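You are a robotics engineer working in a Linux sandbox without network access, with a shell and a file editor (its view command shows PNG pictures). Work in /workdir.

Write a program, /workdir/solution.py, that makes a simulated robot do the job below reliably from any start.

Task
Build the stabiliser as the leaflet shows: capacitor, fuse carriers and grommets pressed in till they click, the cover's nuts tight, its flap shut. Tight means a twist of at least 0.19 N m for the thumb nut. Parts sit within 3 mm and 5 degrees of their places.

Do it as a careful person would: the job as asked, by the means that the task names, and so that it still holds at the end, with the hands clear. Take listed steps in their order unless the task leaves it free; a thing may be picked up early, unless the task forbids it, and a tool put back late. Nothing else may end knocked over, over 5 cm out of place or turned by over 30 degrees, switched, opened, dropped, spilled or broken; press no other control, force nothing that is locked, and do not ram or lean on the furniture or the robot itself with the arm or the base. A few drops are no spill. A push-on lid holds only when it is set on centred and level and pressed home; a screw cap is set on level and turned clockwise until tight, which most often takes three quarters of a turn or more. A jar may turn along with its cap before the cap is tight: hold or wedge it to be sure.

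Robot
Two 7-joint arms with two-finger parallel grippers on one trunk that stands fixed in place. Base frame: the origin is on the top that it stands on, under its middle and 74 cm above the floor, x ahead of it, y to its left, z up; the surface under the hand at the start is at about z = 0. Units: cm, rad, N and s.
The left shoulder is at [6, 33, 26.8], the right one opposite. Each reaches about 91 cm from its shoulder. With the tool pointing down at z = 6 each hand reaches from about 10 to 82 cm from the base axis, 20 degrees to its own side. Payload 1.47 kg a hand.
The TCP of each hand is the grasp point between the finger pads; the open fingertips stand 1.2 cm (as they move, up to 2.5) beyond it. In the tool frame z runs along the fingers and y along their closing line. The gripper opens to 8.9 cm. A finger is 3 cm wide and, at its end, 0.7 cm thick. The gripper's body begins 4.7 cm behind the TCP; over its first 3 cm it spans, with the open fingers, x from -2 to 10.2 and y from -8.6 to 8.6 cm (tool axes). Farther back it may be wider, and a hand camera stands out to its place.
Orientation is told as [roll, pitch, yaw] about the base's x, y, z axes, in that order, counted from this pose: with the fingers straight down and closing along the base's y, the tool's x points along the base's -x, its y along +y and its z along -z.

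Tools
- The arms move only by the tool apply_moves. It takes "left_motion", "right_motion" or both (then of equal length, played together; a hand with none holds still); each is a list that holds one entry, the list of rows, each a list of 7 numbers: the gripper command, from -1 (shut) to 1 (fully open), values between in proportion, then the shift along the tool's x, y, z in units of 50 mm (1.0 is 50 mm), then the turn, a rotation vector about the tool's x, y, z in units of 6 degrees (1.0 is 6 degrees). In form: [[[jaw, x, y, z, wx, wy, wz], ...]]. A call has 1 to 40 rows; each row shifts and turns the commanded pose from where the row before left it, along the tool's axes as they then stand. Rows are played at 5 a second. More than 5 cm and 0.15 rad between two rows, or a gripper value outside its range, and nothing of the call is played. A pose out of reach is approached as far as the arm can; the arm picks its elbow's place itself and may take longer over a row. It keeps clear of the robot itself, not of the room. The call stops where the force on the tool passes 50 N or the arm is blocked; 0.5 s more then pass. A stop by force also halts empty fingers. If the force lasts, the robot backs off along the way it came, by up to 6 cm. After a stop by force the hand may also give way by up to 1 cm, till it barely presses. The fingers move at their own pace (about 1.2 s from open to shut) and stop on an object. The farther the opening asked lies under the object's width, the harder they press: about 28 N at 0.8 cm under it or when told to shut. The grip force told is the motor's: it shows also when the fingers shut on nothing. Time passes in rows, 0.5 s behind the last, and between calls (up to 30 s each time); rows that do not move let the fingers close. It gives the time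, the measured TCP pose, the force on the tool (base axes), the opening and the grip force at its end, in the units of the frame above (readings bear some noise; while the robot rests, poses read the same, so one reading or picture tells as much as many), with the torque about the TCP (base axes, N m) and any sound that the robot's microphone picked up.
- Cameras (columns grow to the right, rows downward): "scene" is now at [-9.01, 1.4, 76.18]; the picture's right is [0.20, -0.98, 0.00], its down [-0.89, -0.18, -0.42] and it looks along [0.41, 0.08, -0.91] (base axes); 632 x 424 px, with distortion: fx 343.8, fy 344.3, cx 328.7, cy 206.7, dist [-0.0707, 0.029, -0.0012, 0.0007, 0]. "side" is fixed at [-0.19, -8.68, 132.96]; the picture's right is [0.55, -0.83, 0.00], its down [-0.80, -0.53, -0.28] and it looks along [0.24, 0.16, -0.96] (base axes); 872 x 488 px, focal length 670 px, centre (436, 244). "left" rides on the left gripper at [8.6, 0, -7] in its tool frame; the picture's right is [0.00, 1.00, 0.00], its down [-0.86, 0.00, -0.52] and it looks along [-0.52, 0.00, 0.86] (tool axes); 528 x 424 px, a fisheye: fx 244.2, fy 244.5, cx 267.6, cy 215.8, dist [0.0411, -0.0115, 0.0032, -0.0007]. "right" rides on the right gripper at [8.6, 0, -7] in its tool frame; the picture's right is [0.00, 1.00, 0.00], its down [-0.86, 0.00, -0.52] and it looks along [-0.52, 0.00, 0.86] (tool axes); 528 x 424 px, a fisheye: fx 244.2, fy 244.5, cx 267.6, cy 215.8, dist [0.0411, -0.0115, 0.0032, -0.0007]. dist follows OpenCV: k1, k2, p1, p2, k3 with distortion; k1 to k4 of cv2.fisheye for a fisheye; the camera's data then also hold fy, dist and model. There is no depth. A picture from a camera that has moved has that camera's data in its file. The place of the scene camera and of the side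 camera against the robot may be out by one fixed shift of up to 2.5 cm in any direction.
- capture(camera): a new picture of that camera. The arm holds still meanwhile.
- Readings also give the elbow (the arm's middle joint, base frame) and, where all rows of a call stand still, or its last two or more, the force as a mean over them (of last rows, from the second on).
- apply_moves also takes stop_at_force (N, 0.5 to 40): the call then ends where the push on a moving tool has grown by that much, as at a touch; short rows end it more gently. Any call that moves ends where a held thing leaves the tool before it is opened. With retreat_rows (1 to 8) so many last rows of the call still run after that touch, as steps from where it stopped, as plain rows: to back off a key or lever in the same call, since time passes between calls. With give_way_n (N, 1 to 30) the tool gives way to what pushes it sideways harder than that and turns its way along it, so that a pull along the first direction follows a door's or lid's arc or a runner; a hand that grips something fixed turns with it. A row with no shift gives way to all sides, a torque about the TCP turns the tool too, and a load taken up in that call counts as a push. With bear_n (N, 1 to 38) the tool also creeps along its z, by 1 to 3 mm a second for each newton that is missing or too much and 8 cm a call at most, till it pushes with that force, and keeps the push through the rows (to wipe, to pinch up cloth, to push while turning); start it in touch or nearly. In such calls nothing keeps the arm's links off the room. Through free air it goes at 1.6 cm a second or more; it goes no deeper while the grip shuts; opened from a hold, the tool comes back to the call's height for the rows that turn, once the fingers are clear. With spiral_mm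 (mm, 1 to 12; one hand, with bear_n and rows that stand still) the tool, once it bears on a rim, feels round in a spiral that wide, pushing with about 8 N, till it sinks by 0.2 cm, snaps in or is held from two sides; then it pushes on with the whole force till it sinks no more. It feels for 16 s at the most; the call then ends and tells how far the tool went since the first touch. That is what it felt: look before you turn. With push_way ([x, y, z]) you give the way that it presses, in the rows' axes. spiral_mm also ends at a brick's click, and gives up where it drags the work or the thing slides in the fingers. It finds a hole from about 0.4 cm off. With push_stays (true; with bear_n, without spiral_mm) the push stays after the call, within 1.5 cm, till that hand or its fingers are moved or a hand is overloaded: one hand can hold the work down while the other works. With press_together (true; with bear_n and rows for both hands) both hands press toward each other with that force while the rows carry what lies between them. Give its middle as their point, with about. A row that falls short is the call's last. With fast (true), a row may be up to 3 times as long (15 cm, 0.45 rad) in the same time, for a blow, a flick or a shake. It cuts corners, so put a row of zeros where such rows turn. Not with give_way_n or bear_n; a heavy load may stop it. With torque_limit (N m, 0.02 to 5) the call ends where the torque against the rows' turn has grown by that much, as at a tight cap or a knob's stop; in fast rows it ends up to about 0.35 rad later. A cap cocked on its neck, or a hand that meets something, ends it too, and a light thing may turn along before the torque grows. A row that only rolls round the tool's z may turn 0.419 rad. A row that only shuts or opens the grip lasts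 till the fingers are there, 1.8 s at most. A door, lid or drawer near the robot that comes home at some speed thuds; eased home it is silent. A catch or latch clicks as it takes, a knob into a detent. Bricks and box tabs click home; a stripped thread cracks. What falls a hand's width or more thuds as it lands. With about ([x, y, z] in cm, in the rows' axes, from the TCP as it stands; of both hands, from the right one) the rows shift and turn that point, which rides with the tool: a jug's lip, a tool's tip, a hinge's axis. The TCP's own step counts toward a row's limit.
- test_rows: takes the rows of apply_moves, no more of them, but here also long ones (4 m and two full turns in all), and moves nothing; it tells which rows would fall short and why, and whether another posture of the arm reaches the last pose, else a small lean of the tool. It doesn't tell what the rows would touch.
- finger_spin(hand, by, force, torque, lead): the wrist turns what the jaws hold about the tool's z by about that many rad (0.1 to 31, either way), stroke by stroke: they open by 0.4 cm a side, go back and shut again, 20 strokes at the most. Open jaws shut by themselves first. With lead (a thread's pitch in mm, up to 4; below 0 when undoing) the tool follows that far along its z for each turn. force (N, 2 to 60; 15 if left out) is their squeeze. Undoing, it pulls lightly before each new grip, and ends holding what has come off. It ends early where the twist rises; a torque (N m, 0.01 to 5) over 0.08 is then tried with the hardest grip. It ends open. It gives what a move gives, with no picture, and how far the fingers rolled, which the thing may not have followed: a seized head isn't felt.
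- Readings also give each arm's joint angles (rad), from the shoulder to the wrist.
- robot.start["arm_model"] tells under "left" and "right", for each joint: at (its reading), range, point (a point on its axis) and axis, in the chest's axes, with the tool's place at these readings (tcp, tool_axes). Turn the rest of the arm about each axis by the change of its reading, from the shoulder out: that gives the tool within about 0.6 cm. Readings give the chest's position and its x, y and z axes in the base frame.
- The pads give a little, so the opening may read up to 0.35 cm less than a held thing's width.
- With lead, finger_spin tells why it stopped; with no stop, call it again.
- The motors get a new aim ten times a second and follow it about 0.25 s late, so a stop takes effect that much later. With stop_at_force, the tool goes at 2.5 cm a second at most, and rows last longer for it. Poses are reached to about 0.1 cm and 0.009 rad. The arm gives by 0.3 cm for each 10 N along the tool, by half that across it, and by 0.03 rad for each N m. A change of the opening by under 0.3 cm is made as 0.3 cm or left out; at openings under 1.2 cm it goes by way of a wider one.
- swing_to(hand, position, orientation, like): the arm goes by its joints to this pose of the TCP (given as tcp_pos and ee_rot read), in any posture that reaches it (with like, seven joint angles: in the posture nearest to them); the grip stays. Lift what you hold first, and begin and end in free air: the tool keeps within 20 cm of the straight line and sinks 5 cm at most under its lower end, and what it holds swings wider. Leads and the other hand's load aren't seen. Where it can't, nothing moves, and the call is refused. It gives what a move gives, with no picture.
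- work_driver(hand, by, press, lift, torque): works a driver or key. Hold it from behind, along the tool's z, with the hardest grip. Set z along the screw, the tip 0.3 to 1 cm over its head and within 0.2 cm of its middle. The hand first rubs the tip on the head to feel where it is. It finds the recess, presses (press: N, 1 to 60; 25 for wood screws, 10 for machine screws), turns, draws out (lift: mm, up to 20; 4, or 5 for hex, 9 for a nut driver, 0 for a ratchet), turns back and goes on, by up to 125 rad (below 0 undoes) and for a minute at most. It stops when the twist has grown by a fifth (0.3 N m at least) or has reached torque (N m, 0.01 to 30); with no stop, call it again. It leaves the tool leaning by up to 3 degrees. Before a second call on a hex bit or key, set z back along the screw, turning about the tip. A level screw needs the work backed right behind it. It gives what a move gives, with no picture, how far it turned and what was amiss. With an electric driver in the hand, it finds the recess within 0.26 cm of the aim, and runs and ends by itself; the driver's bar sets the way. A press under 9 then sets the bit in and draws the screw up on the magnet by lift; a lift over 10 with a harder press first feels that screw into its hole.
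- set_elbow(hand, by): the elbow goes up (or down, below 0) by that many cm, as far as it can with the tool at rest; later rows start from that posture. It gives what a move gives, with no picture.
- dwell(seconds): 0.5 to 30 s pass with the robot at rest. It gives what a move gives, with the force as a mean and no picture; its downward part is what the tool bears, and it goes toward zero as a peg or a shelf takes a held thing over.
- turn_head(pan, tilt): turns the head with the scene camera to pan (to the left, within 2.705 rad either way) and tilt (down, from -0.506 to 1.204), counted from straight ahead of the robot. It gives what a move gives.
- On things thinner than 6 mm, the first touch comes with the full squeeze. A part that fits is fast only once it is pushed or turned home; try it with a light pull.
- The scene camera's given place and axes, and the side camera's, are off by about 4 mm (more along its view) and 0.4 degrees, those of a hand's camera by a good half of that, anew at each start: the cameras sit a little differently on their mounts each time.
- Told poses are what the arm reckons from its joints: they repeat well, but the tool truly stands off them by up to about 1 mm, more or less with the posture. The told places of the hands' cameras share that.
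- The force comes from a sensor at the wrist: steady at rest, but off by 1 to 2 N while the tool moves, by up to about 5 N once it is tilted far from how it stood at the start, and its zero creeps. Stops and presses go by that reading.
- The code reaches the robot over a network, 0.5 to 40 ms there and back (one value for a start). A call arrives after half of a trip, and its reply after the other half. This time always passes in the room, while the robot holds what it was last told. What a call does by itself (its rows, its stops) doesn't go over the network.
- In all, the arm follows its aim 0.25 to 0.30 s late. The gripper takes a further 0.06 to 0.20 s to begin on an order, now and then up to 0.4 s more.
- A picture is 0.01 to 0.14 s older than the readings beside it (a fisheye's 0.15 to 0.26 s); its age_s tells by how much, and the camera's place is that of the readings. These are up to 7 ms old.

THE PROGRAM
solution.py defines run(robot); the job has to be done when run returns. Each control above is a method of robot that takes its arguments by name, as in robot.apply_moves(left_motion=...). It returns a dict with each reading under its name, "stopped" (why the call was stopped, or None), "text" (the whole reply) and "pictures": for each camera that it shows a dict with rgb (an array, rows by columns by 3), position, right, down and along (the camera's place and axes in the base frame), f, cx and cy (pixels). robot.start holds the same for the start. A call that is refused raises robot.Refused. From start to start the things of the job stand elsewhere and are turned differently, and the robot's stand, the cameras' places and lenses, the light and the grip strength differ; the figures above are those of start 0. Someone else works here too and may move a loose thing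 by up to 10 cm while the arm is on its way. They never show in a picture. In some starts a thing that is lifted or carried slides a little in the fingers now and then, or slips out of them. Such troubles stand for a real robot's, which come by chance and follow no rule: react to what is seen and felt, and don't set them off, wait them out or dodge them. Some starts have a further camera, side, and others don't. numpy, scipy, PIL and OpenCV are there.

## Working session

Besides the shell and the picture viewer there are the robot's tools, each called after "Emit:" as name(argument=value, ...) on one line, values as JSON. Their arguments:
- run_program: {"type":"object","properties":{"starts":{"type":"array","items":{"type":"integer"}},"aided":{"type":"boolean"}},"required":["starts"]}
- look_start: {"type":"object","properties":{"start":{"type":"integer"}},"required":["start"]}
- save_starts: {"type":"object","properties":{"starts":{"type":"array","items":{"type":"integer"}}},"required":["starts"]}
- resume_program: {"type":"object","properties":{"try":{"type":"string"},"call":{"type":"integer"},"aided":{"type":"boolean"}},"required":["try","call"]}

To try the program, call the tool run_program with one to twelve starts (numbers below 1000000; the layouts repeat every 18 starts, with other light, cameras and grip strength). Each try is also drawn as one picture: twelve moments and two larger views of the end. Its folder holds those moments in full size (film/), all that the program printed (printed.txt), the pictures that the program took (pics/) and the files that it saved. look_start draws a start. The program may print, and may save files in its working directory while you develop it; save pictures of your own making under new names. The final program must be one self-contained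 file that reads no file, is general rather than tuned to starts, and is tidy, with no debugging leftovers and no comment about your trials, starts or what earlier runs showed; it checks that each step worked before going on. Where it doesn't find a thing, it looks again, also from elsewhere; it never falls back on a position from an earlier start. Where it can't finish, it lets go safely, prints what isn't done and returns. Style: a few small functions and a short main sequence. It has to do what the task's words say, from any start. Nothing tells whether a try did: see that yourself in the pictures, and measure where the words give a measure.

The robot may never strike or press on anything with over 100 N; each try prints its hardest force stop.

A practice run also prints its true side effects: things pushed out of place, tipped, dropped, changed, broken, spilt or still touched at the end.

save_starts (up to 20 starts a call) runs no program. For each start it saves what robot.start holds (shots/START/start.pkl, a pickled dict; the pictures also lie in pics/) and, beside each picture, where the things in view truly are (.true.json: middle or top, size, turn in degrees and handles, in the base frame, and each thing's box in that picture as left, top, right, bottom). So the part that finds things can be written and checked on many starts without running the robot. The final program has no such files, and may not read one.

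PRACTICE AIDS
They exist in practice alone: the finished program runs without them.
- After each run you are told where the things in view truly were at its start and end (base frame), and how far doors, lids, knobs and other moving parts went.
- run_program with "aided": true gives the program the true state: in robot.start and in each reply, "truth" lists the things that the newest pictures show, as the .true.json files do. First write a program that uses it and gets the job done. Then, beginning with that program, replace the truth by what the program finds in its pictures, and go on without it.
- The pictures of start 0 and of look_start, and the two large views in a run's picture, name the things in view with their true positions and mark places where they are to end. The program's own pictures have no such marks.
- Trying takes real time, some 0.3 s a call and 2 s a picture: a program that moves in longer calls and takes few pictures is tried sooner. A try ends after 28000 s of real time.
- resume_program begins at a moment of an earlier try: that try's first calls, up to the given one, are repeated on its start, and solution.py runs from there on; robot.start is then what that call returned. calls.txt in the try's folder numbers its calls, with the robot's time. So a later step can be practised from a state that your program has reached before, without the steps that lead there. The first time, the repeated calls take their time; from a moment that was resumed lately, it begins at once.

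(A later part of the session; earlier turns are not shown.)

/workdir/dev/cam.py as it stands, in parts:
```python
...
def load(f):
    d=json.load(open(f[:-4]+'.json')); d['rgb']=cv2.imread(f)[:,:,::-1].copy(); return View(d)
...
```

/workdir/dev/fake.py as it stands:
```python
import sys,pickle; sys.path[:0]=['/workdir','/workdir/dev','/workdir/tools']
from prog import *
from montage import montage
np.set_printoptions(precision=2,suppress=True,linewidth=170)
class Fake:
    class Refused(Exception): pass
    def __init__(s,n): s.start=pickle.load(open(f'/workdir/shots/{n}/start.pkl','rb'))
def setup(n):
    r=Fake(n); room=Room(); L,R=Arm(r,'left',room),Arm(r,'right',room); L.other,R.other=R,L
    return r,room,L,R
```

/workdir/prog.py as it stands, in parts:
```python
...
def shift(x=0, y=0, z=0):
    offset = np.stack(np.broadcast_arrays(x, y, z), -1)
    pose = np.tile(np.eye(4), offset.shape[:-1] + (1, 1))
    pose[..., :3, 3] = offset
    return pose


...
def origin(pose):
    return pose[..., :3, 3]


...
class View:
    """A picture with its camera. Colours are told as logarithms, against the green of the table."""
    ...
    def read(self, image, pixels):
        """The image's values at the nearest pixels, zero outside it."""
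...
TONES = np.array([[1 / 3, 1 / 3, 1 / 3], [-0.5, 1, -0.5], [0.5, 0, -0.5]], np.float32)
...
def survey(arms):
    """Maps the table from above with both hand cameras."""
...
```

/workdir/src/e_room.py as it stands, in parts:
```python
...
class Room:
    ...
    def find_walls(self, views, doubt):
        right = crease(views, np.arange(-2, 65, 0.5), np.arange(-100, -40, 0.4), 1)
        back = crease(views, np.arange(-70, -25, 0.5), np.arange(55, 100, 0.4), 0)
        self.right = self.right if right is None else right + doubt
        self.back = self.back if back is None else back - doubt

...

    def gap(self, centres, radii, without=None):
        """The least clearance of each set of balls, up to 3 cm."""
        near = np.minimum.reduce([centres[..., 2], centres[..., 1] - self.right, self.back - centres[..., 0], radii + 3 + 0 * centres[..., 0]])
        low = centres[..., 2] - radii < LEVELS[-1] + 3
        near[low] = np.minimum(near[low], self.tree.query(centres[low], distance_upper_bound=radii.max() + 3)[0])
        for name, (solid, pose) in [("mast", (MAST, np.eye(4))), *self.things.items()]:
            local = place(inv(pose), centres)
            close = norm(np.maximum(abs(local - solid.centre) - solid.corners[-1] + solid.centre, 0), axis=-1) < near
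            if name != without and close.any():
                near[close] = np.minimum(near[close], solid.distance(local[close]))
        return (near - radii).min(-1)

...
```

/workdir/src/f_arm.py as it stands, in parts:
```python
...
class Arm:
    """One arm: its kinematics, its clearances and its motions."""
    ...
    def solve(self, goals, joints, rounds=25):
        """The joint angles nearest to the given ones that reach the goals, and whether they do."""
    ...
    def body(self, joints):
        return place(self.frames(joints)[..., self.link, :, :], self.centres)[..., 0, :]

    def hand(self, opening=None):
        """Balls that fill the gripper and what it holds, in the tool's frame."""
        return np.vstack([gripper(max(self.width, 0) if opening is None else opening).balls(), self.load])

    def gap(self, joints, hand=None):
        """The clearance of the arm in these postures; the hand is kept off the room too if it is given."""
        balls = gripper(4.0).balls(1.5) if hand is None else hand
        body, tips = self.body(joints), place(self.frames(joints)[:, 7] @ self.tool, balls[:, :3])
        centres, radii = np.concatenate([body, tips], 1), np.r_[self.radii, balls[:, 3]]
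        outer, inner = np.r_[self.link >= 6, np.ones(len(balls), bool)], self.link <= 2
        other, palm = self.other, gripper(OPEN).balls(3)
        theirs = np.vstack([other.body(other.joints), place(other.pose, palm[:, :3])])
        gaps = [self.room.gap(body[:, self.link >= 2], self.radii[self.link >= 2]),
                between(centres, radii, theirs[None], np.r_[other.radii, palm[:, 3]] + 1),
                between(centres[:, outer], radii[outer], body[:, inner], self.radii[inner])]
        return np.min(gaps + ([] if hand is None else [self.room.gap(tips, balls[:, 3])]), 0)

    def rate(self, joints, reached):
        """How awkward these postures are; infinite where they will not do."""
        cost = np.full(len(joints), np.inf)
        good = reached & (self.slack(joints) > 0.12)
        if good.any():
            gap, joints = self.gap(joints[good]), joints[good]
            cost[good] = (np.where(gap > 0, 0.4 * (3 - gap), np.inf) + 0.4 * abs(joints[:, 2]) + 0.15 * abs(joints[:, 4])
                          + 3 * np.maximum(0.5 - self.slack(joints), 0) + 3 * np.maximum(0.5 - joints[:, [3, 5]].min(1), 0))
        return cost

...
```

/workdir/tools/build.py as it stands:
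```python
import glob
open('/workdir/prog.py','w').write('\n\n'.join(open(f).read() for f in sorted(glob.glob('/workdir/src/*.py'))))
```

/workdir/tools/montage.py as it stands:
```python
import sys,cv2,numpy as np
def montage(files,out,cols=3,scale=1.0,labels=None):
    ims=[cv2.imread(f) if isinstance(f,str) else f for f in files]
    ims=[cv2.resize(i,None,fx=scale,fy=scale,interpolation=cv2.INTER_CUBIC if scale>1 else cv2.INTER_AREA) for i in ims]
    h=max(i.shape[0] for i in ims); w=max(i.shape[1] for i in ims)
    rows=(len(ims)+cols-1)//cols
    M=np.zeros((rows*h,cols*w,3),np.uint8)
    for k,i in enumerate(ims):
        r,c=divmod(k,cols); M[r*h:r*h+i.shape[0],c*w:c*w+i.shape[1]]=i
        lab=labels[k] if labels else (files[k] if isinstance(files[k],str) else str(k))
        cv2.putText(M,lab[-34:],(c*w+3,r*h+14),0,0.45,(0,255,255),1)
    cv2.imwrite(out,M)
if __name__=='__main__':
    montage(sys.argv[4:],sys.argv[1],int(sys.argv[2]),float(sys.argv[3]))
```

Emit:
run_program(starts=[21,23], aided=true)

```text
start 21: the program crashed; ended at 4 s after 4 calls; force stops 0; side effects: none; picture: runs/011_start21/film.png
truly, at the start (base frame, cm): stabiliser case middle [20.9, 13.0, 4.1], turned -89.0 degrees; painted cover middle [27.8, -34.6, 2.1], turned 144.0 degrees; capacitor middle [32.8, 8.0, 2.3], turned -139.0 degrees; fuse carrier middle [8.6, 21.7, 1.0], turned 160.0 degrees; fuse carrier middle [8.6, 8.8, 1.0], turned -47.0 degrees; cable grommet middle [34.7, 41.5, 1.2], turned 119.0 degrees; cable grommet middle [30.7, 18.2, 1.2], turned 54.0 degrees; thumb nut middle [30.1, -8.6, 0.7], turned -153.0 degrees; thumb nut middle [36.1, -17.1, 0.7], turned 41.0 degrees; leaflet middle [53.4, 16.9, 13.3], turned -89.0 degrees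; punch holder middle [35.1, 55.0, 2.8], turned -90.0 degrees; stripper plate middle [25.6, 50.0, 0.5], turned -90.0 degrees; fuse flap middle [34.2, -34.3, 4.4], turned to 114.1 degrees (shut 0.0, open 110.0); die plate middle [16.6, 50.0, 0.7], turned -90.0 degrees
truly, at the end (base frame, cm): stabiliser case middle [20.9, 13.0, 4.1], turned -89.0 degrees; painted cover middle [27.8, -34.6, 2.1], turned 144.0 degrees; capacitor middle [32.8, 8.0, 2.3], turned -139.0 degrees; fuse carrier middle [8.6, 21.7, 1.0], turned 160.0 degrees; fuse carrier middle [8.6, 8.8, 1.0], turned -47.0 degrees; cable grommet middle [34.7, 41.5, 1.2], turned 119.0 degrees; cable grommet middle [30.7, 18.2, 1.2], turned 54.0 degrees; thumb nut middle [30.1, -8.6, 0.7], turned -153.0 degrees; thumb nut middle [36.1, -17.1, 0.7], turned 41.0 degrees; leaflet middle [53.4, 16.9, 13.3], turned -89.0 degrees; punch holder middle [35.1, 55.0, 2.8], turned -90.0 degrees; stripper plate middle [25.6, 50.0, 0.5], turned -90.0 degrees; fuse flap middle [34.2, -34.3, 4.4], turned to 114.1 degrees (shut 0.0, open 110.0)
truly, parts that move: fuse flap turns from 0 (shut) to 110 (open) degrees: 114.1 at the start, 114.1 to 114.1 on the way, 114.1 at the end
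#1 turn_ r t=1.4 p=[39.02, -3.34, 31.06] F=[-0.1, -0.1, -0.1] w=8.87  {'pan': -0.6, 'tilt': 1.05}  
#2 capture scene (1s)
#3 apply l t=2.4 p=[36.8, 28.08, 35.01] F=[-0.2, -0.1, -0.1] w=8.87    
#4 apply r t=3.6 p=[39.01, -3.32, 35.02] F=[0.1, -1.3, -0.2] w=8.87    
walls -47.899999999999295 66.49999999999994
Traceback (most recent call last):
  File "solution.py", line 11, in run
    tag='survey'; views=survey(arms); print('walls',room.right,room.back)
                        ~~~~~~^^^^^^
  File "/workdir/prog.py", line 495, in survey
    park(arm.other)
    ~~~~^^^^^^^^^^^
  File "/workdir/prog.py", line 470, in park
    cheapest([arm], chain(shift(x + np.array([[20], [28]]), y + np.sign(y) * np.array([-8, 0, 8]), 50), around(8), DOWN))
    ~~~~~~~~^^^^^^^^^^^^^^^^^^^^^^^^^^^^^^^^^^^^^^^^^^^^^^^^^^^^^^^^^^^^^^^^^^^^^^^^^^^^^^^^^^^^^^^^^^^^^^^^^^^^^^^^^^^^^
  File "/workdir/prog.py", line 463, in cheapest
    raise Trouble("no arm can get there")
prog.Trouble: no arm can get there

start 23: the program crashed; ended at 4 s after 4 calls; force stops 0; side effects: none; picture: runs/011_start23/film.png
truly, at the start (base frame, cm): stabiliser case middle [6.5, 14.9, 4.1], turned -164.0 degrees; painted cover middle [38.4, -33.3, 2.8], turned -171.0 degrees; capacitor middle [36.4, -13.3, 2.3], turned -68.0 degrees; fuse carrier middle [35.9, -0.8, 1.0], turned -105.0 degrees; fuse carrier middle [24.3, 18.8, 1.0], turned 4.0 degrees; cable grommet middle [33.4, -3.9, 1.2], turned -4.0 degrees; cable grommet middle [44.5, -1.9, 1.2], turned -75.0 degrees; thumb nut middle [21.5, -45.7, 0.7], turned 156.0 degrees; fuse flap middle [41.8, -28.7, 5.9], turned to 105.7 degrees (shut 0.0, open 110.0); leaflet middle [59.7, 6.5, 13.3], turned -94.0 degrees; punch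 holder middle [40.1, 40.0, 2.8], turned -90.0 degrees; stripper plate middle [30.6, 35.0, 0.5], turned -90.0 degrees; die plate middle [21.6, 35.0, 0.7], turned -90.0 degrees
truly, at the end (base frame, cm): stabiliser case middle [6.5, 14.9, 4.1], turned -164.0 degrees; painted cover middle [38.4, -33.3, 2.8], turned -171.0 degrees; capacitor middle [36.4, -13.3, 2.3], turned -68.0 degrees; fuse carrier middle [35.9, -0.8, 1.0], turned -105.0 degrees; fuse carrier middle [24.3, 18.8, 1.0], turned 4.0 degrees; cable grommet middle [33.4, -3.9, 1.2], turned -4.0 degrees; cable grommet middle [44.5, -1.9, 1.2], turned -75.0 degrees; thumb nut middle [21.5, -45.7, 0.7], turned 156.0 degrees; fuse flap middle [41.8, -28.7, 5.9], turned to 105.7 degrees (shut 0.0, open 110.0); leaflet middle [59.7, 6.5, 13.3], turned -94.0 degrees; punch holder middle [40.1, 40.0, 2.8], turned -90.0 degrees; stripper plate middle [30.6, 35.0, 0.5], turned -90.0 degrees; die plate middle [21.6, 35.0, 0.7], turned -90.0 degrees
truly, parts that move: fuse flap turns from 0 (shut) to 110 (open) degrees: 105.7 at the start, 105.7 to 105.7 on the way, 105.7 at the end
#1 turn_ r t=1.4 p=[41.84, -19.85, 25.69] F=[-0.2, 0.0, 0.2] w=8.88  {'pan': -0.6, 'tilt': 1.05}  
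#2 capture scene (1s)
#3 apply l t=2.4 p=[37.42, 11.31, 34.93] F=[-0.1, -0.5, 0.3] w=8.88    
#4 apply r t=4.0 p=[41.82, -19.85, 35.02] F=[0.0, 0.0, 0.1] w=8.88    
walls -62.2999999999995 72.89999999999992
Traceback (most recent call last):
  File "solution.py", line 11, in run
    tag='survey'; views=survey(arms); print('walls',room.right,room.back)
                        ~~~~~~^^^^^^
  File "/workdir/prog.py", line 495, in survey
    park(arm.other)
    ~~~~^^^^^^^^^^^
  File "/workdir/prog.py", line 470, in park
    cheapest([arm], chain(shift(x + np.array([[20], [28]]), y + np.sign(y) * np.array([-8, 0, 8]), 50), around(8), DOWN))
    ~~~~~~~~^^^^^^^^^^^^^^^^^^^^^^^^^^^^^^^^^^^^^^^^^^^^^^^^^^^^^^^^^^^^^^^^^^^^^^^^^^^^^^^^^^^^^^^^^^^^^^^^^^^^^^^^^^^^^
  File "/workdir/prog.py", line 463, in cheapest
    raise Trouble("no arm can get there")
prog.Trouble: no arm can get there
```

```bash
cd /workdir; python - <<'E'
s=open('src/e_room.py').read()
s=s.replace('''    def gap(self, centres, radii, without=None):
        """The least clearance of each set of balls, up to 3 cm."""
        near = np.minimum.reduce([centres[..., 2], centres[..., 1] - self.right, self.back - centres[..., 0], radii + 3 + 0 * centres[..., 0]])
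''','''    def wall_distance(self, centres):
        return np.minimum(centres[..., 1] - self.right, self.back - centres[..., 0])

    def gap(self, centres, radii, without=None):
        """The least clearance of each set of balls, up to 3 cm."""
        near = np.minimum(np.minimum(centres[..., 2], self.wall_distance(centres)), radii + 3)
''')
open('src/e_room.py','w').write(s)
s=open('src/f_arm.py').read()
s=s.replace("gaps = [self.room.gap(body[:, self.link >= 2], self.radii[self.link >= 2]),","gaps = [self.room.gap(body[:, ~inner], self.radii[~inner]), (self.room.wall_distance(body) - self.radii).min(1),")
open('src/f_arm.py','w').write(s)
E
python tools/build.py; cat >> dev/fake.py <<'E'
def teleport(*arms):
    def travel(s,goal,joints):
        route=s.route(joints); print('  travel',s.side,origin(goal),joints,'vias',len(route)-1); s.joints=joints; s.pose=goal; s.parked=False
    Arm.travel=travel
E
python - <<'E'
import sys; sys.path.insert(0,'dev')
from fake import *
teleport()
for n in (3,5,6,0,16):
    r,room,L,R=setup(n); v=View(r.start['pictures']['scene']); room.find_walls([v],2.5); print(n,room.right)
    for a in (L,R):
        a.pose=shift(z=max(0,35-a.pose[2,3]))@a.pose; a.joints=a.solve(a.pose[None],a.joints[None])[0][0]; print(a.gap(a.joints[None],a.hand()))
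    Arm.picture=lambda s:v
    room.carve=lambda v:0; room.find_walls=lambda *a:0
    survey([L,R])
E
```

```text
3 -45.89999999999927
[3.]
[1.46]
  travel right [ 25.98 -32.99  50.  ] [-0.47 -0.73  0.19  1.81  0.14  2.05 -1.84] vias 1
  travel left [32.39 12.59 34.28] [ 0.49 -0.32 -0.06  2.05  0.31  1.65 -2.19] vias 0
  travel left [42.51 38.44 34.28] [-0.27 -0.13 -0.06  1.85  0.26  1.73 -2.42] vias 0
  travel left [24.51 32.44 34.28] [-0.34 -0.78 -0.    2.35  0.27  1.88 -2.4 ] vias 0
  travel left [23.92 16.94 31.79] [ 0.2  -0.51  0.03  2.31  0.46  1.83 -2.39] vias 0
  travel left [46.39 10.59 34.28] [ 0.29  0.15  0.05  1.53  0.3   1.72 -2.27] vias 0
  travel left [33.98 25.01 50.  ] [ 0.28 -0.45  0.    1.66 -0.    1.93 -2.08] vias 0
  travel right [ 27.98 -17.06  34.13] [-0.22 -0.93  0.29  2.45  0.63  1.61 -1.6 ] vias 0
  travel right [ 41.46 -24.37  34.13] [-0.34 -0.61  0.28  2.32  0.55  1.28 -1.27] vias 0
  travel right [ 40.94 -33.88  34.13] [-0.42 -0.81  0.28  2.49  0.31  1.06 -0.29] vias 0
  travel right [ 22.94 -33.88  34.13] [-0.43 -1.5   0.07  2.69  0.23  1.58 -0.37] vias 0
  travel right [ 16.37 -18.54  34.13] [-0.2  -1.    0.32  2.39  0.5   2.06 -2.53] vias 0
5 -61.09999999999948
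[3.]
[2.38]
  travel right [ 26. -25.  50.] [ 0.38 -0.66 -0.    1.79 -0.    2.01 -1.98] vias 0
  travel left [32.41 12.59 34.25] [ 0.38 -0.32  0.03  2.04  0.33  1.66 -2.22] vias 0
  travel left [42.53 38.45 34.25] [-0.27 -0.13 -0.06  1.85  0.26  1.73 -2.42] vias 0
  travel left [24.53 32.45 34.25] [-0.34 -0.78 -0.    2.35  0.27  1.88 -2.4 ] vias 0
  travel left [23.94 16.93 31.76] [ 0.2  -0.51  0.03  2.31  0.46  1.83 -2.39] vias 0
  travel left [46.41 10.59 34.25] [ 0.29  0.15  0.05  1.53  0.3   1.72 -2.27] vias 0
  travel left [34. 25. 50.] [ 0.28 -0.45 -0.    1.66  0.    1.93 -2.08] vias 0
  travel right [ 32.36 -14.44  34.11] [ 0.33 -0.35  0.03  2.07  0.32  1.68 -2.26] vias 0
  travel right [ 46.56 -24.29  34.11] [ 0.09 -0.08 -0.08  1.82  0.34  1.61 -2.11] vias 0
  travel right [ 41.71 -46.56  34.11] [-0.61 -0.51  0.04  2.28  0.4   1.21 -1.21] vias 0
  travel right [ 23.71 -44.56  34.11] [-1.06 -1.02 -0.    2.52  0.4   1.65 -1.56] vias 0
  travel right [ 14.56 -20.29  34.11] [ 0.3  -1.2  -0.02  2.55  0.39  1.86 -1.7 ] vias 0
6 -75.8999999999997
[3.]
[3.]
  travel right [ 25.98 -41.    50.  ] [-0.38 -0.66 -0.    1.79  0.    2.01  1.98] vias 0
  travel left [32.39 12.48 34.25] [ 0.38 -0.32  0.03  2.04  0.33  1.66 -2.22] vias 0
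  travel left [42.57 38.34 34.25] [-0.27 -0.13 -0.06  1.85  0.26  1.73 -2.41] vias 0
  travel left [24.57 32.34 34.25] [-0.34 -0.78 -0.    2.35  0.27  1.87 -2.39] vias 0
  travel left [23.92 16.83 31.78] [ 0.21 -0.51  0.03  2.31  0.46  1.83 -2.38] vias 0
  travel left [46.39 10.48 34.25] [ 0.29  0.15  0.05  1.53  0.3   1.72 -2.26] vias 0
  travel left [33.98 25.   50.  ] [ 0.28 -0.45  0.    1.66 -0.    1.93 -2.08] vias 0
  travel right [25.53 -7.65 34.13] [ 1.09 -0.37  0.06  2.09 -0.3   1.66  2.2 ] vias 0
  travel right [ 44.03 -15.    34.13] [ 0.69 -0.02 -0.05  1.75 -0.32  1.66  2.21] vias 0
  travel right [ 48.53 -39.69  34.13] [ 0.09 -0.01 -0.06  1.74 -0.34  1.63  2.15] vias 0
  travel right [ 32.35 -39.53  34.13] [-0.09 -0.43  0.04  2.11 -0.2   1.79  2.55] vias 0
  travel right [  7.   -15.97  34.13] [ 2.06 -1.    0.01  2.47 -0.36  1.85  2.  ] vias 0
0 -45.89999999999927
[3.]
[3.]
  travel right [ 26. -33.  50.] [-0.47 -0.73  0.19  1.81  0.14  2.05 -1.84] vias 1
  travel left [25.47  5.59 34.25] [ 1.11 -0.3   0.06  2.03 -0.3   1.66  2.23] vias 0
  travel left [42.56 29.61 34.25] [ 0.33 -0.15 -0.04  1.87 -0.28  1.71  2.38] vias 0
  travel left [22.02 22.92 34.25] [ 0.91 -0.75  0.    2.33 -0.25  1.88  2.44] vias 0
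  travel left [ 7.59 12.53 34.25] [ 1.98 -1.1   0.    2.55 -0.4   1.64  1.43] vias 0
  travel left [36.92  7.98 34.25] [ 0.88 -0.51 -0.03  2.29 -0.35  1.11  0.96] vias 3
  travel left [26. 25. 50.] [ 0.38 -0.66 -0.    1.79 -0.    2.01  1.17] vias 0
  travel right [ 28.02 -17.02  34.12] [-0.22 -0.93  0.29  2.45  0.63  1.61 -1.59] vias 0
  travel right [ 41.51 -24.36  34.12] [-0.34 -0.61  0.28  2.32  0.55  1.28 -1.27] vias 0
  travel right [ 40.98 -33.92  34.12] [-0.42 -0.81  0.28  2.49  0.31  1.06 -0.29] vias 0
  travel right [ 22.98 -33.92  34.12] [-0.43 -1.5   0.07  2.69  0.23  1.58 -0.37] vias 0
  travel right [ 16.36 -18.49  34.12] [-0.2  -1.    0.32  2.39  0.5   2.05 -2.52] vias 0
16 -67.89999999999958
[3.]
[3.]
  travel right [ 25.98 -24.99  50.  ] [ 0.38 -0.66 -0.    1.79 -0.    2.01 -1.98] vias 0
  travel left [32.29 12.58 34.24] [ 0.38 -0.33  0.03  2.05  0.33  1.66 -2.22] vias 0
  travel left [42.43 38.38 34.24] [-0.27 -0.14 -0.06  1.86  0.26  1.73 -2.41] vias 0
  travel left [24.43 32.38 34.24] [-0.34 -0.78 -0.    2.35  0.27  1.88 -2.39] vias 0
  travel left [23.82 16.92 31.78] [ 0.21 -0.51  0.03  2.31  0.46  1.83 -2.38] vias 0
  travel left [46.29 10.58 34.24] [ 0.29  0.15  0.05  1.54  0.3   1.72 -2.27] vias 0
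  travel left [33.98 25.01 50.  ] [ 0.28 -0.45  0.    1.66  0.    1.93 -2.08] vias 0
  travel right [ 32.36 -14.43  34.11] [ 0.33 -0.35  0.03  2.07  0.32  1.68 -2.26] vias 0
  travel right [ 46.56 -24.28  34.11] [ 0.09 -0.08 -0.08  1.82  0.34  1.61 -2.11] vias 0
  travel right [ 48.56 -48.28  34.11] [-0.43  0.2  -0.05  1.45  0.23  1.82 -2.55] vias 0
  travel right [ 28.08 -46.99  34.11] [-0.85 -0.51  0.01  2.19  0.28  1.76 -2.4 ] vias 0
  travel right [ 23.85 -22.75  31.66] [ 0.03 -0.54  0.02  2.32  0.37  1.92 -2.55] vias 0
```

```bash
cd /workdir; sed -i 's/+ 3 \* np.maximum(0.5 - self.slack(joints), 0) + 3 \* np.maximum(0.5 - joints\[:, \[3, 5\]\].min(1), 0))/+ 3 * np.maximum(0.5 - self.slack(joints), 0) + 3 * np.maximum(0.5 - joints[:, [3, 5]].min(1), 0)\n                          + np.maximum(-0.9 - joints[:, 1], 0))/' src/f_arm.py; python tools/build.py
```

```text
(no output)
```

Emit:
run_program(starts=[21,23], aided=true)

```text
start 21: the program ran to its end; ended at 148 s after 100 calls; force stops 0; side effects: none; picture: runs/012_start21/film.png
truly, at the start (base frame, cm): stabiliser case middle [20.9, 13.0, 4.1], turned -89.0 degrees; painted cover middle [27.8, -34.6, 2.1], turned 144.0 degrees; capacitor middle [32.8, 8.0, 2.3], turned -139.0 degrees; fuse carrier middle [8.6, 21.7, 1.0], turned 160.0 degrees; fuse carrier middle [8.6, 8.8, 1.0], turned -47.0 degrees; cable grommet middle [34.7, 41.5, 1.2], turned 119.0 degrees; cable grommet middle [30.7, 18.2, 1.2], turned 54.0 degrees; thumb nut middle [30.1, -8.6, 0.7], turned -153.0 degrees; thumb nut middle [36.1, -17.1, 0.7], turned 41.0 degrees; leaflet middle [53.4, 16.9, 13.3], turned -89.0 degrees; punch holder middle [35.1, 55.0, 2.8], turned -90.0 degrees; stripper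 plate middle [25.6, 50.0, 0.5], turned -90.0 degrees; fuse flap middle [34.2, -34.3, 4.4], turned to 114.1 degrees (shut 0.0, open 110.0); die plate middle [16.6, 50.0, 0.7], turned -90.0 degrees
truly, at the end (base frame, cm): stabiliser case middle [20.9, 13.0, 4.1], turned -89.0 degrees; painted cover middle [27.8, -34.6, 2.1], turned 144.0 degrees; capacitor middle [32.8, 8.0, 2.3], turned -139.0 degrees; fuse carrier middle [8.6, 21.7, 1.0], turned 160.0 degrees; fuse carrier middle [8.6, 8.8, 1.0], turned -47.0 degrees; cable grommet middle [34.7, 41.5, 1.2], turned 119.0 degrees; cable grommet middle [30.7, 18.2, 1.2], turned 54.0 degrees; thumb nut middle [30.1, -8.6, 0.7], turned -153.0 degrees; thumb nut middle [36.1, -17.1, 0.7], turned 41.0 degrees; leaflet middle [53.4, 16.9, 13.3], turned -89.0 degrees; stripper plate middle [25.6, 50.0, 0.5], turned -90.0 degrees; die plate middle [16.6, 50.0, 0.7], turned -90.0 degrees; punch holder middle [35.1, 55.0, 2.8], turned -90.0 degrees
truly, parts that move: fuse flap turns from 0 (shut) to 110 (open) degrees: 114.1 at the start, 114.1 to 114.1 on the way, 114.1 at the end
, 8.74, 10.82] F=[0.0, -0.5, 0.1] w=8.87 dq=0.00 q=[ 1.09 -0.5   0.04  2.87  0.33  0.91 -2.23]   
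#77 capture left (82s)
#78 swing l t=117.9 p=[12.51, 8.72, 16.81] F=[0.1, 0.0, -0.4] w=8.87 dq=0.00 q=[ 1.07 -0.64  0.04  2.77  0.28  1.14 -2.18]   
#79 swing l t=119.2 p=[17.0, 1.76, 17.27] F=[0.1, 0.0, -0.2] w=8.87 dq=0.03 q=[ 0.62 -0.09  0.58  2.26  0.08  1.35 -2.41]   
#80 swing l t=120.7 p=[12.72, 1.69, 13.68] F=[0.3, 0.5, 0.0] w=8.87 dq=0.01 q=[ 0.25  0.53  1.11  2.04 -0.17  1.62 -2.64]   
#81 swing l t=121.6 p=[12.66, 1.69, 7.6] F=[0.8, 0.5, 0.4] w=8.87 dq=0.01 q=[ 0.33  0.66  1.01  2.07 -0.27  1.49 -2.6 ]   
#82 capture left (85s)
#83 swing l t=122.7 p=[12.65, 1.7, 13.62] F=[-0.4, 0.6, 0.0] w=8.87 dq=0.01 q=[ 0.24  0.54  1.12  2.04 -0.17  1.61 -2.64]   
#84 swing l t=125.0 p=[27.99, 22.37, 49.56] F=[0.3, 0.3, 0.0] w=8.87 dq=0.18 q=[-0.07 -0.75  0.54  1.88 -0.21  1.86 -2.6 ]   
#85 swing l t=126.8 p=[35.26, 42.5, 17.66] F=[0.3, 0.0, 0.2] w=8.87 dq=0.02 q=[-0.3  -0.5  -0.02  2.67 -0.01  0.98 -2.4 ]   
#86 swing l t=127.8 p=[35.35, 42.43, 11.71] F=[0.3, 0.2, -0.1] w=8.87 dq=0.03 q=[-0.29 -0.38 -0.02  2.76 -0.02  0.76 -2.4 ]   
#87 capture left (89s)
#88 swing l t=129.2 p=[35.37, 42.43, 17.74] F=[0.3, 0.3, -0.1] w=8.87 dq=0.01 q=[-0.28 -0.5  -0.03  2.66 -0.02  0.98 -2.39]   
#89 swing l t=131.4 p=[29.22, 40.14, 15.44] F=[0.5, 0.1, -0.1] w=8.87 dq=0.01 q=[-0.21 -0.57 -0.07  2.75 -0.06  1.14 -1.04]   
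#90 swing l t=133.6 p=[33.76, 40.99, 17.68] F=[0.4, 0.1, -0.2] w=8.87 dq=0.00 q=[-0.28 -0.58  0.    2.72  0.    1.01  0.24]   
#91 swing l t=134.6 p=[33.66, 40.97, 11.69] F=[0.3, 0.0, 0.0] w=8.87 dq=0.00 q=[-0.28 -0.46 -0.    2.82 -0.    0.78  0.24]   
#92 capture left (93s)
#93 swing l t=136.9 p=[28.41, 32.02, 12.29] F=[0.2, 0.3, 0.0] w=8.87 dq=0.01 q=[-0.07 -0.6  -0.01  2.87  0.15  1.04 -1.03]   
#94 swing l t=138.8 p=[32.6, 21.41, 11.0] F=[-0.1, 0.0, 0.0] w=8.87 dq=0.02 q=[ 0.23 -0.37  0.03  2.77  0.36  0.84 -2.1 ]   
#95 capture left (96s)
#96 swing l t=140.3 p=[32.68, 21.38, 17.1] F=[0.2, -0.1, 0.2] w=8.87 dq=0.01 q=[ 0.21 -0.51  0.02  2.68  0.3   1.06 -2.03]   
#97 swing l t=143.6 p=[27.43, 3.9, 23.32] F=[0.3, 0.3, -0.2] w=8.87 dq=0.02 q=[ 0.41 -0.35  0.24  2.4   0.56  1.23  0.23]   
#98 swing l t=147.0 p=[31.22, 17.2, 17.69] F=[0.3, 0.1, -0.1] w=8.87 dq=0.01 q=[ 0.55 -0.55  0.01  2.7   0.01  0.99  2.65]   
#99 swing l t=148.0 p=[31.25, 17.15, 11.7] F=[0.4, 0.4, 0.1] w=8.87 dq=0.02 q=[ 0.54 -0.42  0.02  2.79  0.02  0.77  2.64]   
#100 capture left (101s)

start 23: the program ran to its end; ended at 133 s after 90 calls; force stops 0; side effects: none; picture: runs/012_start23/film.png
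truly, at the start (base frame, cm): stabiliser case middle [6.5, 14.9, 4.1], turned -164.0 degrees; painted cover middle [38.4, -33.3, 2.8], turned -171.0 degrees; capacitor middle [36.4, -13.3, 2.3], turned -68.0 degrees; fuse carrier middle [35.9, -0.8, 1.0], turned -105.0 degrees; fuse carrier middle [24.3, 18.8, 1.0], turned 4.0 degrees; cable grommet middle [33.4, -3.9, 1.2], turned -4.0 degrees; cable grommet middle [44.5, -1.9, 1.2], turned -75.0 degrees; thumb nut middle [21.5, -45.7, 0.7], turned 156.0 degrees; fuse flap middle [41.8, -28.7, 5.9], turned to 105.7 degrees (shut 0.0, open 110.0); leaflet middle [59.7, 6.5, 13.3], turned -94.0 degrees; punch holder middle [40.1, 40.0, 2.8], turned -90.0 degrees; stripper plate middle [30.6, 35.0, 0.5], turned -90.0 degrees; die plate middle [21.6, 35.0, 0.7], turned -90.0 degrees
truly, at the end (base frame, cm): stabiliser case middle [6.5, 14.9, 4.1], turned -164.0 degrees; painted cover middle [38.4, -33.3, 2.8], turned -171.0 degrees; capacitor middle [36.4, -13.3, 2.3], turned -68.0 degrees; fuse carrier middle [35.9, -0.8, 1.0], turned -105.0 degrees; fuse carrier middle [24.3, 18.8, 1.0], turned 4.0 degrees; cable grommet middle [33.4, -3.9, 1.2], turned -4.0 degrees; cable grommet middle [44.5, -1.9, 1.2], turned -75.0 degrees; thumb nut middle [21.5, -45.7, 0.7], turned 156.0 degrees; die plate middle [21.6, 35.0, 0.7], turned -90.0 degrees; stripper plate middle [30.6, 35.0, 0.5], turned -90.0 degrees; punch holder middle [40.1, 40.0, 2.8], turned -90.0 degrees; leaflet middle [59.7, 6.5, 13.3], turned -94.0 degrees; fuse flap middle [41.8, -28.7, 5.9], turned to 105.7 degrees (shut 0.0, open 110.0)
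truly, parts that move: fuse flap turns from 0 (shut) to 110 (open) degrees: 105.7 at the start, 105.7 to 105.7 on the way, 105.7 at the end
 swing r t=94.9 p=[26.9, -42.58, 8.99] F=[-0.1, -0.5, 0.2] w=8.88 dq=0.00 q=[-0.23 -0.22  0.09  2.72 -0.34  1.1   2.7 ]   
#65 capture right (67s)
#66 swing r t=96.1 p=[25.27, -45.76, 10.42] F=[-0.1, -0.2, 0.0] w=8.88 dq=0.01 q=[-0.53 -0.45  0.05  2.83 -0.12  1.    2.73]   
#67 capture right (68s)
#68 swing r t=97.7 p=[43.54, -30.33, 11.03] F=[-0.2, 0.0, 0.2] w=8.88 dq=0.02 q=[ 0.05 -0.12  0.02  2.55  0.    0.71  2.16]   
#69 capture right (70s)
#70 swing r t=99.0 p=[43.55, -30.35, 17.03] F=[0.2, -0.2, 0.3] w=8.88 dq=0.00 q=[ 0.05 -0.24  0.02  2.47  0.01  0.91  2.16]   
#71 swing r t=103.3 p=[42.45, -32.24, 17.07] F=[0.0, -0.1, 0.3] w=8.88 dq=0.03 q=[ 0.05 -0.28 -0.03  2.51 -0.01  0.92 -1.02]   
#72 swing r t=104.3 p=[42.46, -32.21, 11.06] F=[0.2, -0.1, 0.2] w=8.88 dq=0.03 q=[ 0.05 -0.16 -0.03  2.59 -0.01  0.71 -1.02]   
#73 capture right (74s)
#74 swing r t=106.5 p=[33.97, -33.07, 49.98] F=[0.0, -0.2, 0.2] w=8.88 dq=0.02 q=[ 0.02 -0.48 -0.02  1.69 -0.    1.93 -0.78]   
#75 swing l t=109.1 p=[33.73, 25.06, 63.23] F=[0.0, -0.1, -0.3] w=8.88 dq=0.03 q=[ 0.26  0.08  0.02  0.55 -0.01  2.52  1.85]   
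#76 swing l t=111.0 p=[6.79, 29.97, 59.93] F=[0.1, 0.0, 0.0] w=8.88 dq=0.62 q=[ 0.83 -0.95 -0.25  1.53  0.38  2.38  1.96]   
#77 swing l t=113.9 p=[-1.54, 19.6, 27.5] F=[-0.6, 0.3, 0.3] w=8.88 dq=0.12 q=[ 2.69 -0.87  0.22  2.69 -0.42  1.84  2.26]   
#78 swing l t=115.1 p=[-1.55, 19.59, 13.56] F=[-0.7, -0.1, -0.1] w=8.88 dq=0.04 q=[ 2.76 -0.64  0.17  2.96 -0.44  1.42  2.56]   
#79 capture left (80s)
#80 swing l t=116.7 p=[-1.55, 19.59, 13.56] F=[-0.6, 0.1, 0.0] w=8.88 dq=0.04 q=[ 2.76 -0.64  0.17  2.96 -0.43  1.42  2.55]   
#81 capture left (83s)
#82 swing l t=118.8 p=[-1.66, 19.63, 19.58] F=[-0.7, -0.1, -0.2] w=8.88 dq=0.09 q=[ 2.68 -0.8   0.25  2.87 -0.38  1.61  2.39]   
#83 swing l t=123.5 p=[11.8, 31.36, 43.18] F=[0.0, -0.2, 0.1] w=8.88 dq=1.02 q=[ 0.75 -1.25 -0.21  2.18  0.03  2.16 -1.14]   
#84 swing l t=125.7 p=[18.05, 14.86, 25.05] F=[0.4, -0.8, -0.4] w=8.88 dq=0.02 q=[ 1.19 -0.43 -0.59  2.42  0.26  1.71 -2.46]   
#85 swing l t=126.7 p=[18.16, 14.89, 19.03] F=[0.1, -0.4, -0.1] w=8.88 dq=0.02 q=[ 1.2  -0.34 -0.62  2.52  0.26  1.55 -2.57]   
#86 capture left (89s)
#87 swing l t=128.2 p=[28.11, 18.72, 10.88] F=[-0.1, -0.3, 0.1] w=8.88 dq=0.02 q=[ 1.04 -0.39 -0.57  2.72 -0.09  0.99 -2.55]   
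#88 capture left (90s)
#89 swing l t=132.7 p=[23.16, 18.83, 11.55] F=[0.0, -0.6, 0.3] w=8.88 dq=0.02 q=[ 0.67 -0.8   0.02  3.03  0.02  0.91  0.68]   
#90 capture left (93s)
```

```bash
cd /workdir; cat >> dev/fake.py <<'E'
import glob,json
def dataset(d):
    L=pickle.load(open(d+'/log.pkl','rb')); views=[]
    for e in L['log']:
        f=glob.glob(f"{d}/pics/{e['n']:03d}_{e['side']}.png")[0]; p=json.load(open(f[:-4]+'.json')); p['rgb']=cv2.imread(f)[:,:,::-1].copy()
        v=View(p); v.__dict__.update(e); views.append(v)
    return views,L
def gam(im,g=.65): return (255*(np.clip(im,0,255)/255.)**g).astype(np.uint8)[:,:,::-1].copy()
def hmap(h,s=3,top=12):
    im=cv2.applyColorMap((np.clip(h/top,0,1)*255).astype(np.uint8),cv2.COLORMAP_TURBO)[::-1,::-1]; return cv2.resize(im,None,fx=s,fy=s,interpolation=0)
E
python - <<'E'
import sys; sys.path.insert(0,'dev')
from fake import *
views,L=dataset('runs/012_start21')
ims=[gam(v.rgb) for v in views[:10]]
ims=[cv2.resize(i,None,fx=.72,fy=.72) for i in ims]
montage(ims,'v/a.png',5,1)
a=cv2.imread('v/a.png'); b=np.hstack([hmap(L['height']),hmap(dataset('runs/012_start23')[1]['height'])]); b=np.pad(b,((0,0),(0,a.shape[1]-b.shape[1]),(0,0)))
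cv2.imwrite('v/m.png',np.vstack([a,b]))
for v in views: print(v.n,v.tag,v.table@TONES.T,end='; ')
E
grep walls runs/012*/printed.txt
```

```text
runs/012_start21/printed.txt:walls -47.899999999999295 66.49999999999994
runs/012_start21/printed.txt:walls -49.099999999999284 69.69999999999995
runs/012_start23/printed.txt:walls -62.2999999999995 72.89999999999992
runs/012_start23/printed.txt:walls -63.899999999999494 74.09999999999994Traceback (most recent call last):
  File "<stdin>", line 3, in <module>
  File "/workdir/dev/fake.py", line 19, in dataset
    f=glob.glob(f"{d}/pics/{e['n']:03d}_{e['side']}.png")[0]; p=json.load(open(f[:-4]+'.json')); p['rgb']=cv2.imread(f)[:,:,::-1].copy()
      ~~~~~~~~~~~~~~~~~~~~~~~~~~~~~~~~~~~~~~~~~~~~~~~~~~~^^^
IndexError: list index out of range
```

View /workdir/v/m.png

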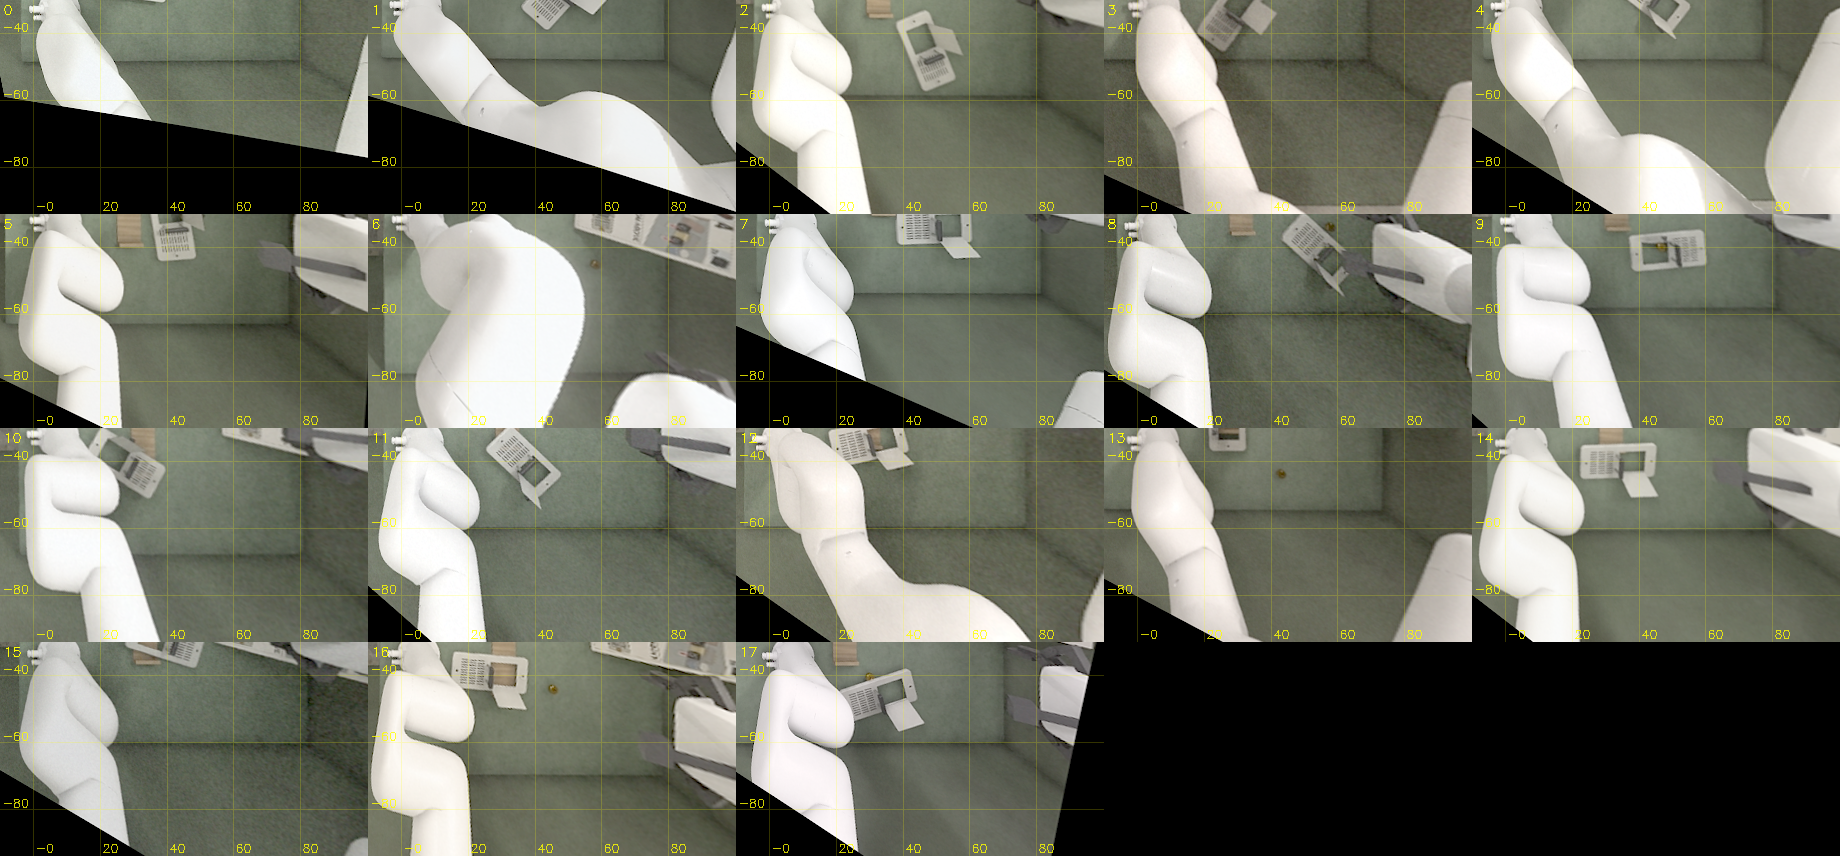

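```bash
cd /workdir; ls runs/012_start21/pics/*.png | xargs -n1 basename | tr '\n' ' '; grep capture runs/012_start21/printed.txt | cut -d' ' -f1 | tr '\n' ' '; grep -i refus runs/012*/printed.txt | cut -c1-400
```

```text
000_left.png 000_right.png 000_scene.png 000_side.png 002_scene.png 011_left.png 014_left.png 016_left.png 020_left.png 024_left.png 029_right.png 031_right.png 034_right.png 036_right.png 038_right.png 041_right.png 043_right.png 046_right.png 049_right.png 051_right.png 055_right.png 057_right.png 060_right.png 062_right.png 066_left.png 069_left.png 073_left.png 076_left.png 079_left.png 085_left.png 088_left.png 094_left.png 100_left.png 105_left.png 111_left.png 115_left.png 121_left.png #2 #10 #12 #14 #17 #20 #24 #26 #28 #30 #32 #34 #36 #39 #41 #43 #46 #48 #50 #52 #55 #57 #60 #63 #65 #70 #72 #77 #82 #87 #92 #95 #100 
```

```bash
cd /workdir; python - <<'E'
s=open('dev/fake.py').read()
s=s.replace("""    for e in L['log']:
        f=glob.glob(f"{d}/pics/{e['n']:03d}_{e['side']}.png")[0]; p=""","""    files=[f for f in sorted(glob.glob(d+'/pics/*.png'),key=lambda f:int(f.split('/')[-1].split('_')[0])) if f.endswith(('left.png','right.png')) and '/000_' not in f]
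    for e,f in zip(L['log'],files):
        p=""")
open('dev/fake.py','w').write(s)
E
head -16 runs/012_start21/calls.txt | tr '\n' ';'
python - <<'E'
import sys; sys.path.insert(0,'dev')
from fake import *
views,L=dataset('runs/012_start21')
ims=[gam(v.rgb) for v in views[:10]]
ims=[cv2.resize(i,None,fx=.72,fy=.72) for i in ims]
montage(ims,'v/a.png',5,1)
a=cv2.imread('v/a.png'); b=np.hstack([hmap(L['height']),hmap(dataset('runs/012_start23')[1]['height'])]); b=np.pad(b,((0,0),(0,a.shape[1]-b.shape[1]),(0,0)))
cv2.imwrite('v/m.png',np.vstack([a,b]))
for v in views: print(v.n,v.tag[:6],v.table@TONES.T,end='; ')
E
```

```text
1 1.4 s turn_head;2 1.4 s capture;3 2.4 s apply_moves;4 3.5 s apply_moves;5 4.6 s swing_to;6 6.0 s swing_to;7 7.9 s swing_to;8 9.8 s swing_to;9 11.5 s swing_to;10 11.5 s capture;11 13.2 s swing_to;12 13.2 s capture;13 15.0 s swing_to;14 15.0 s capture;15 18.3 s swing_to;16 21.9 s swing_to;10 survey [4.3  0.15 0.03]; 12 survey [4.47 0.14 0.03]; 14 survey [4.59 0.14 0.02]; 17 survey [4.52 0.15 0.03]; 20 survey [4.34 0.15 0.03]; 24 survey [4.29 0.15 0.04]; 26 survey [4.07 0.17 0.05]; 28 survey [4.01 0.15 0.07]; 30 survey [3.87 0.18 0.05]; 32 survey [4.28 0.16 0.04]; 34 stabil [4.28 0.16 0.04]; 36 stabil [4.39 0.16 0.04]; 39 stabil [4.38 0.15 0.04]; 41 painte [3.96 0.18 0.05]; 43 painte [3.97 0.16 0.05]; 46 thumb  [4.24 0.15 0.04]; 48 thumb  [4.31 0.16 0.04]; 50 thumb  [4.15 0.16 0.04]; 52 thumb  [4.24 0.16 0.04]; 55 stabil [4.43 0.16 0.03]; 57 stabil [4.41 0.16 0.03]; 60 stabil [4.43 0.16 0.03]; 63 capaci [4.22 0.16 0.03]; 65 capaci [4.31 0.15 0.03]; 70 fuse c [4.58 0.14 0.02]; 72 fuse c [4.63 0.14 0.02]; 77 fuse c [4.42 0.14 0.02]; 82 fuse c [4.43 0.15 0.03]; 87 cable  [4.46 0.14 0.02]; 92 cable  [4.45 0.14 0.02]; 95 cable  [4.36 0.16 0.03]; 100 cable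  [4.38 0.16 0.03]; 
```

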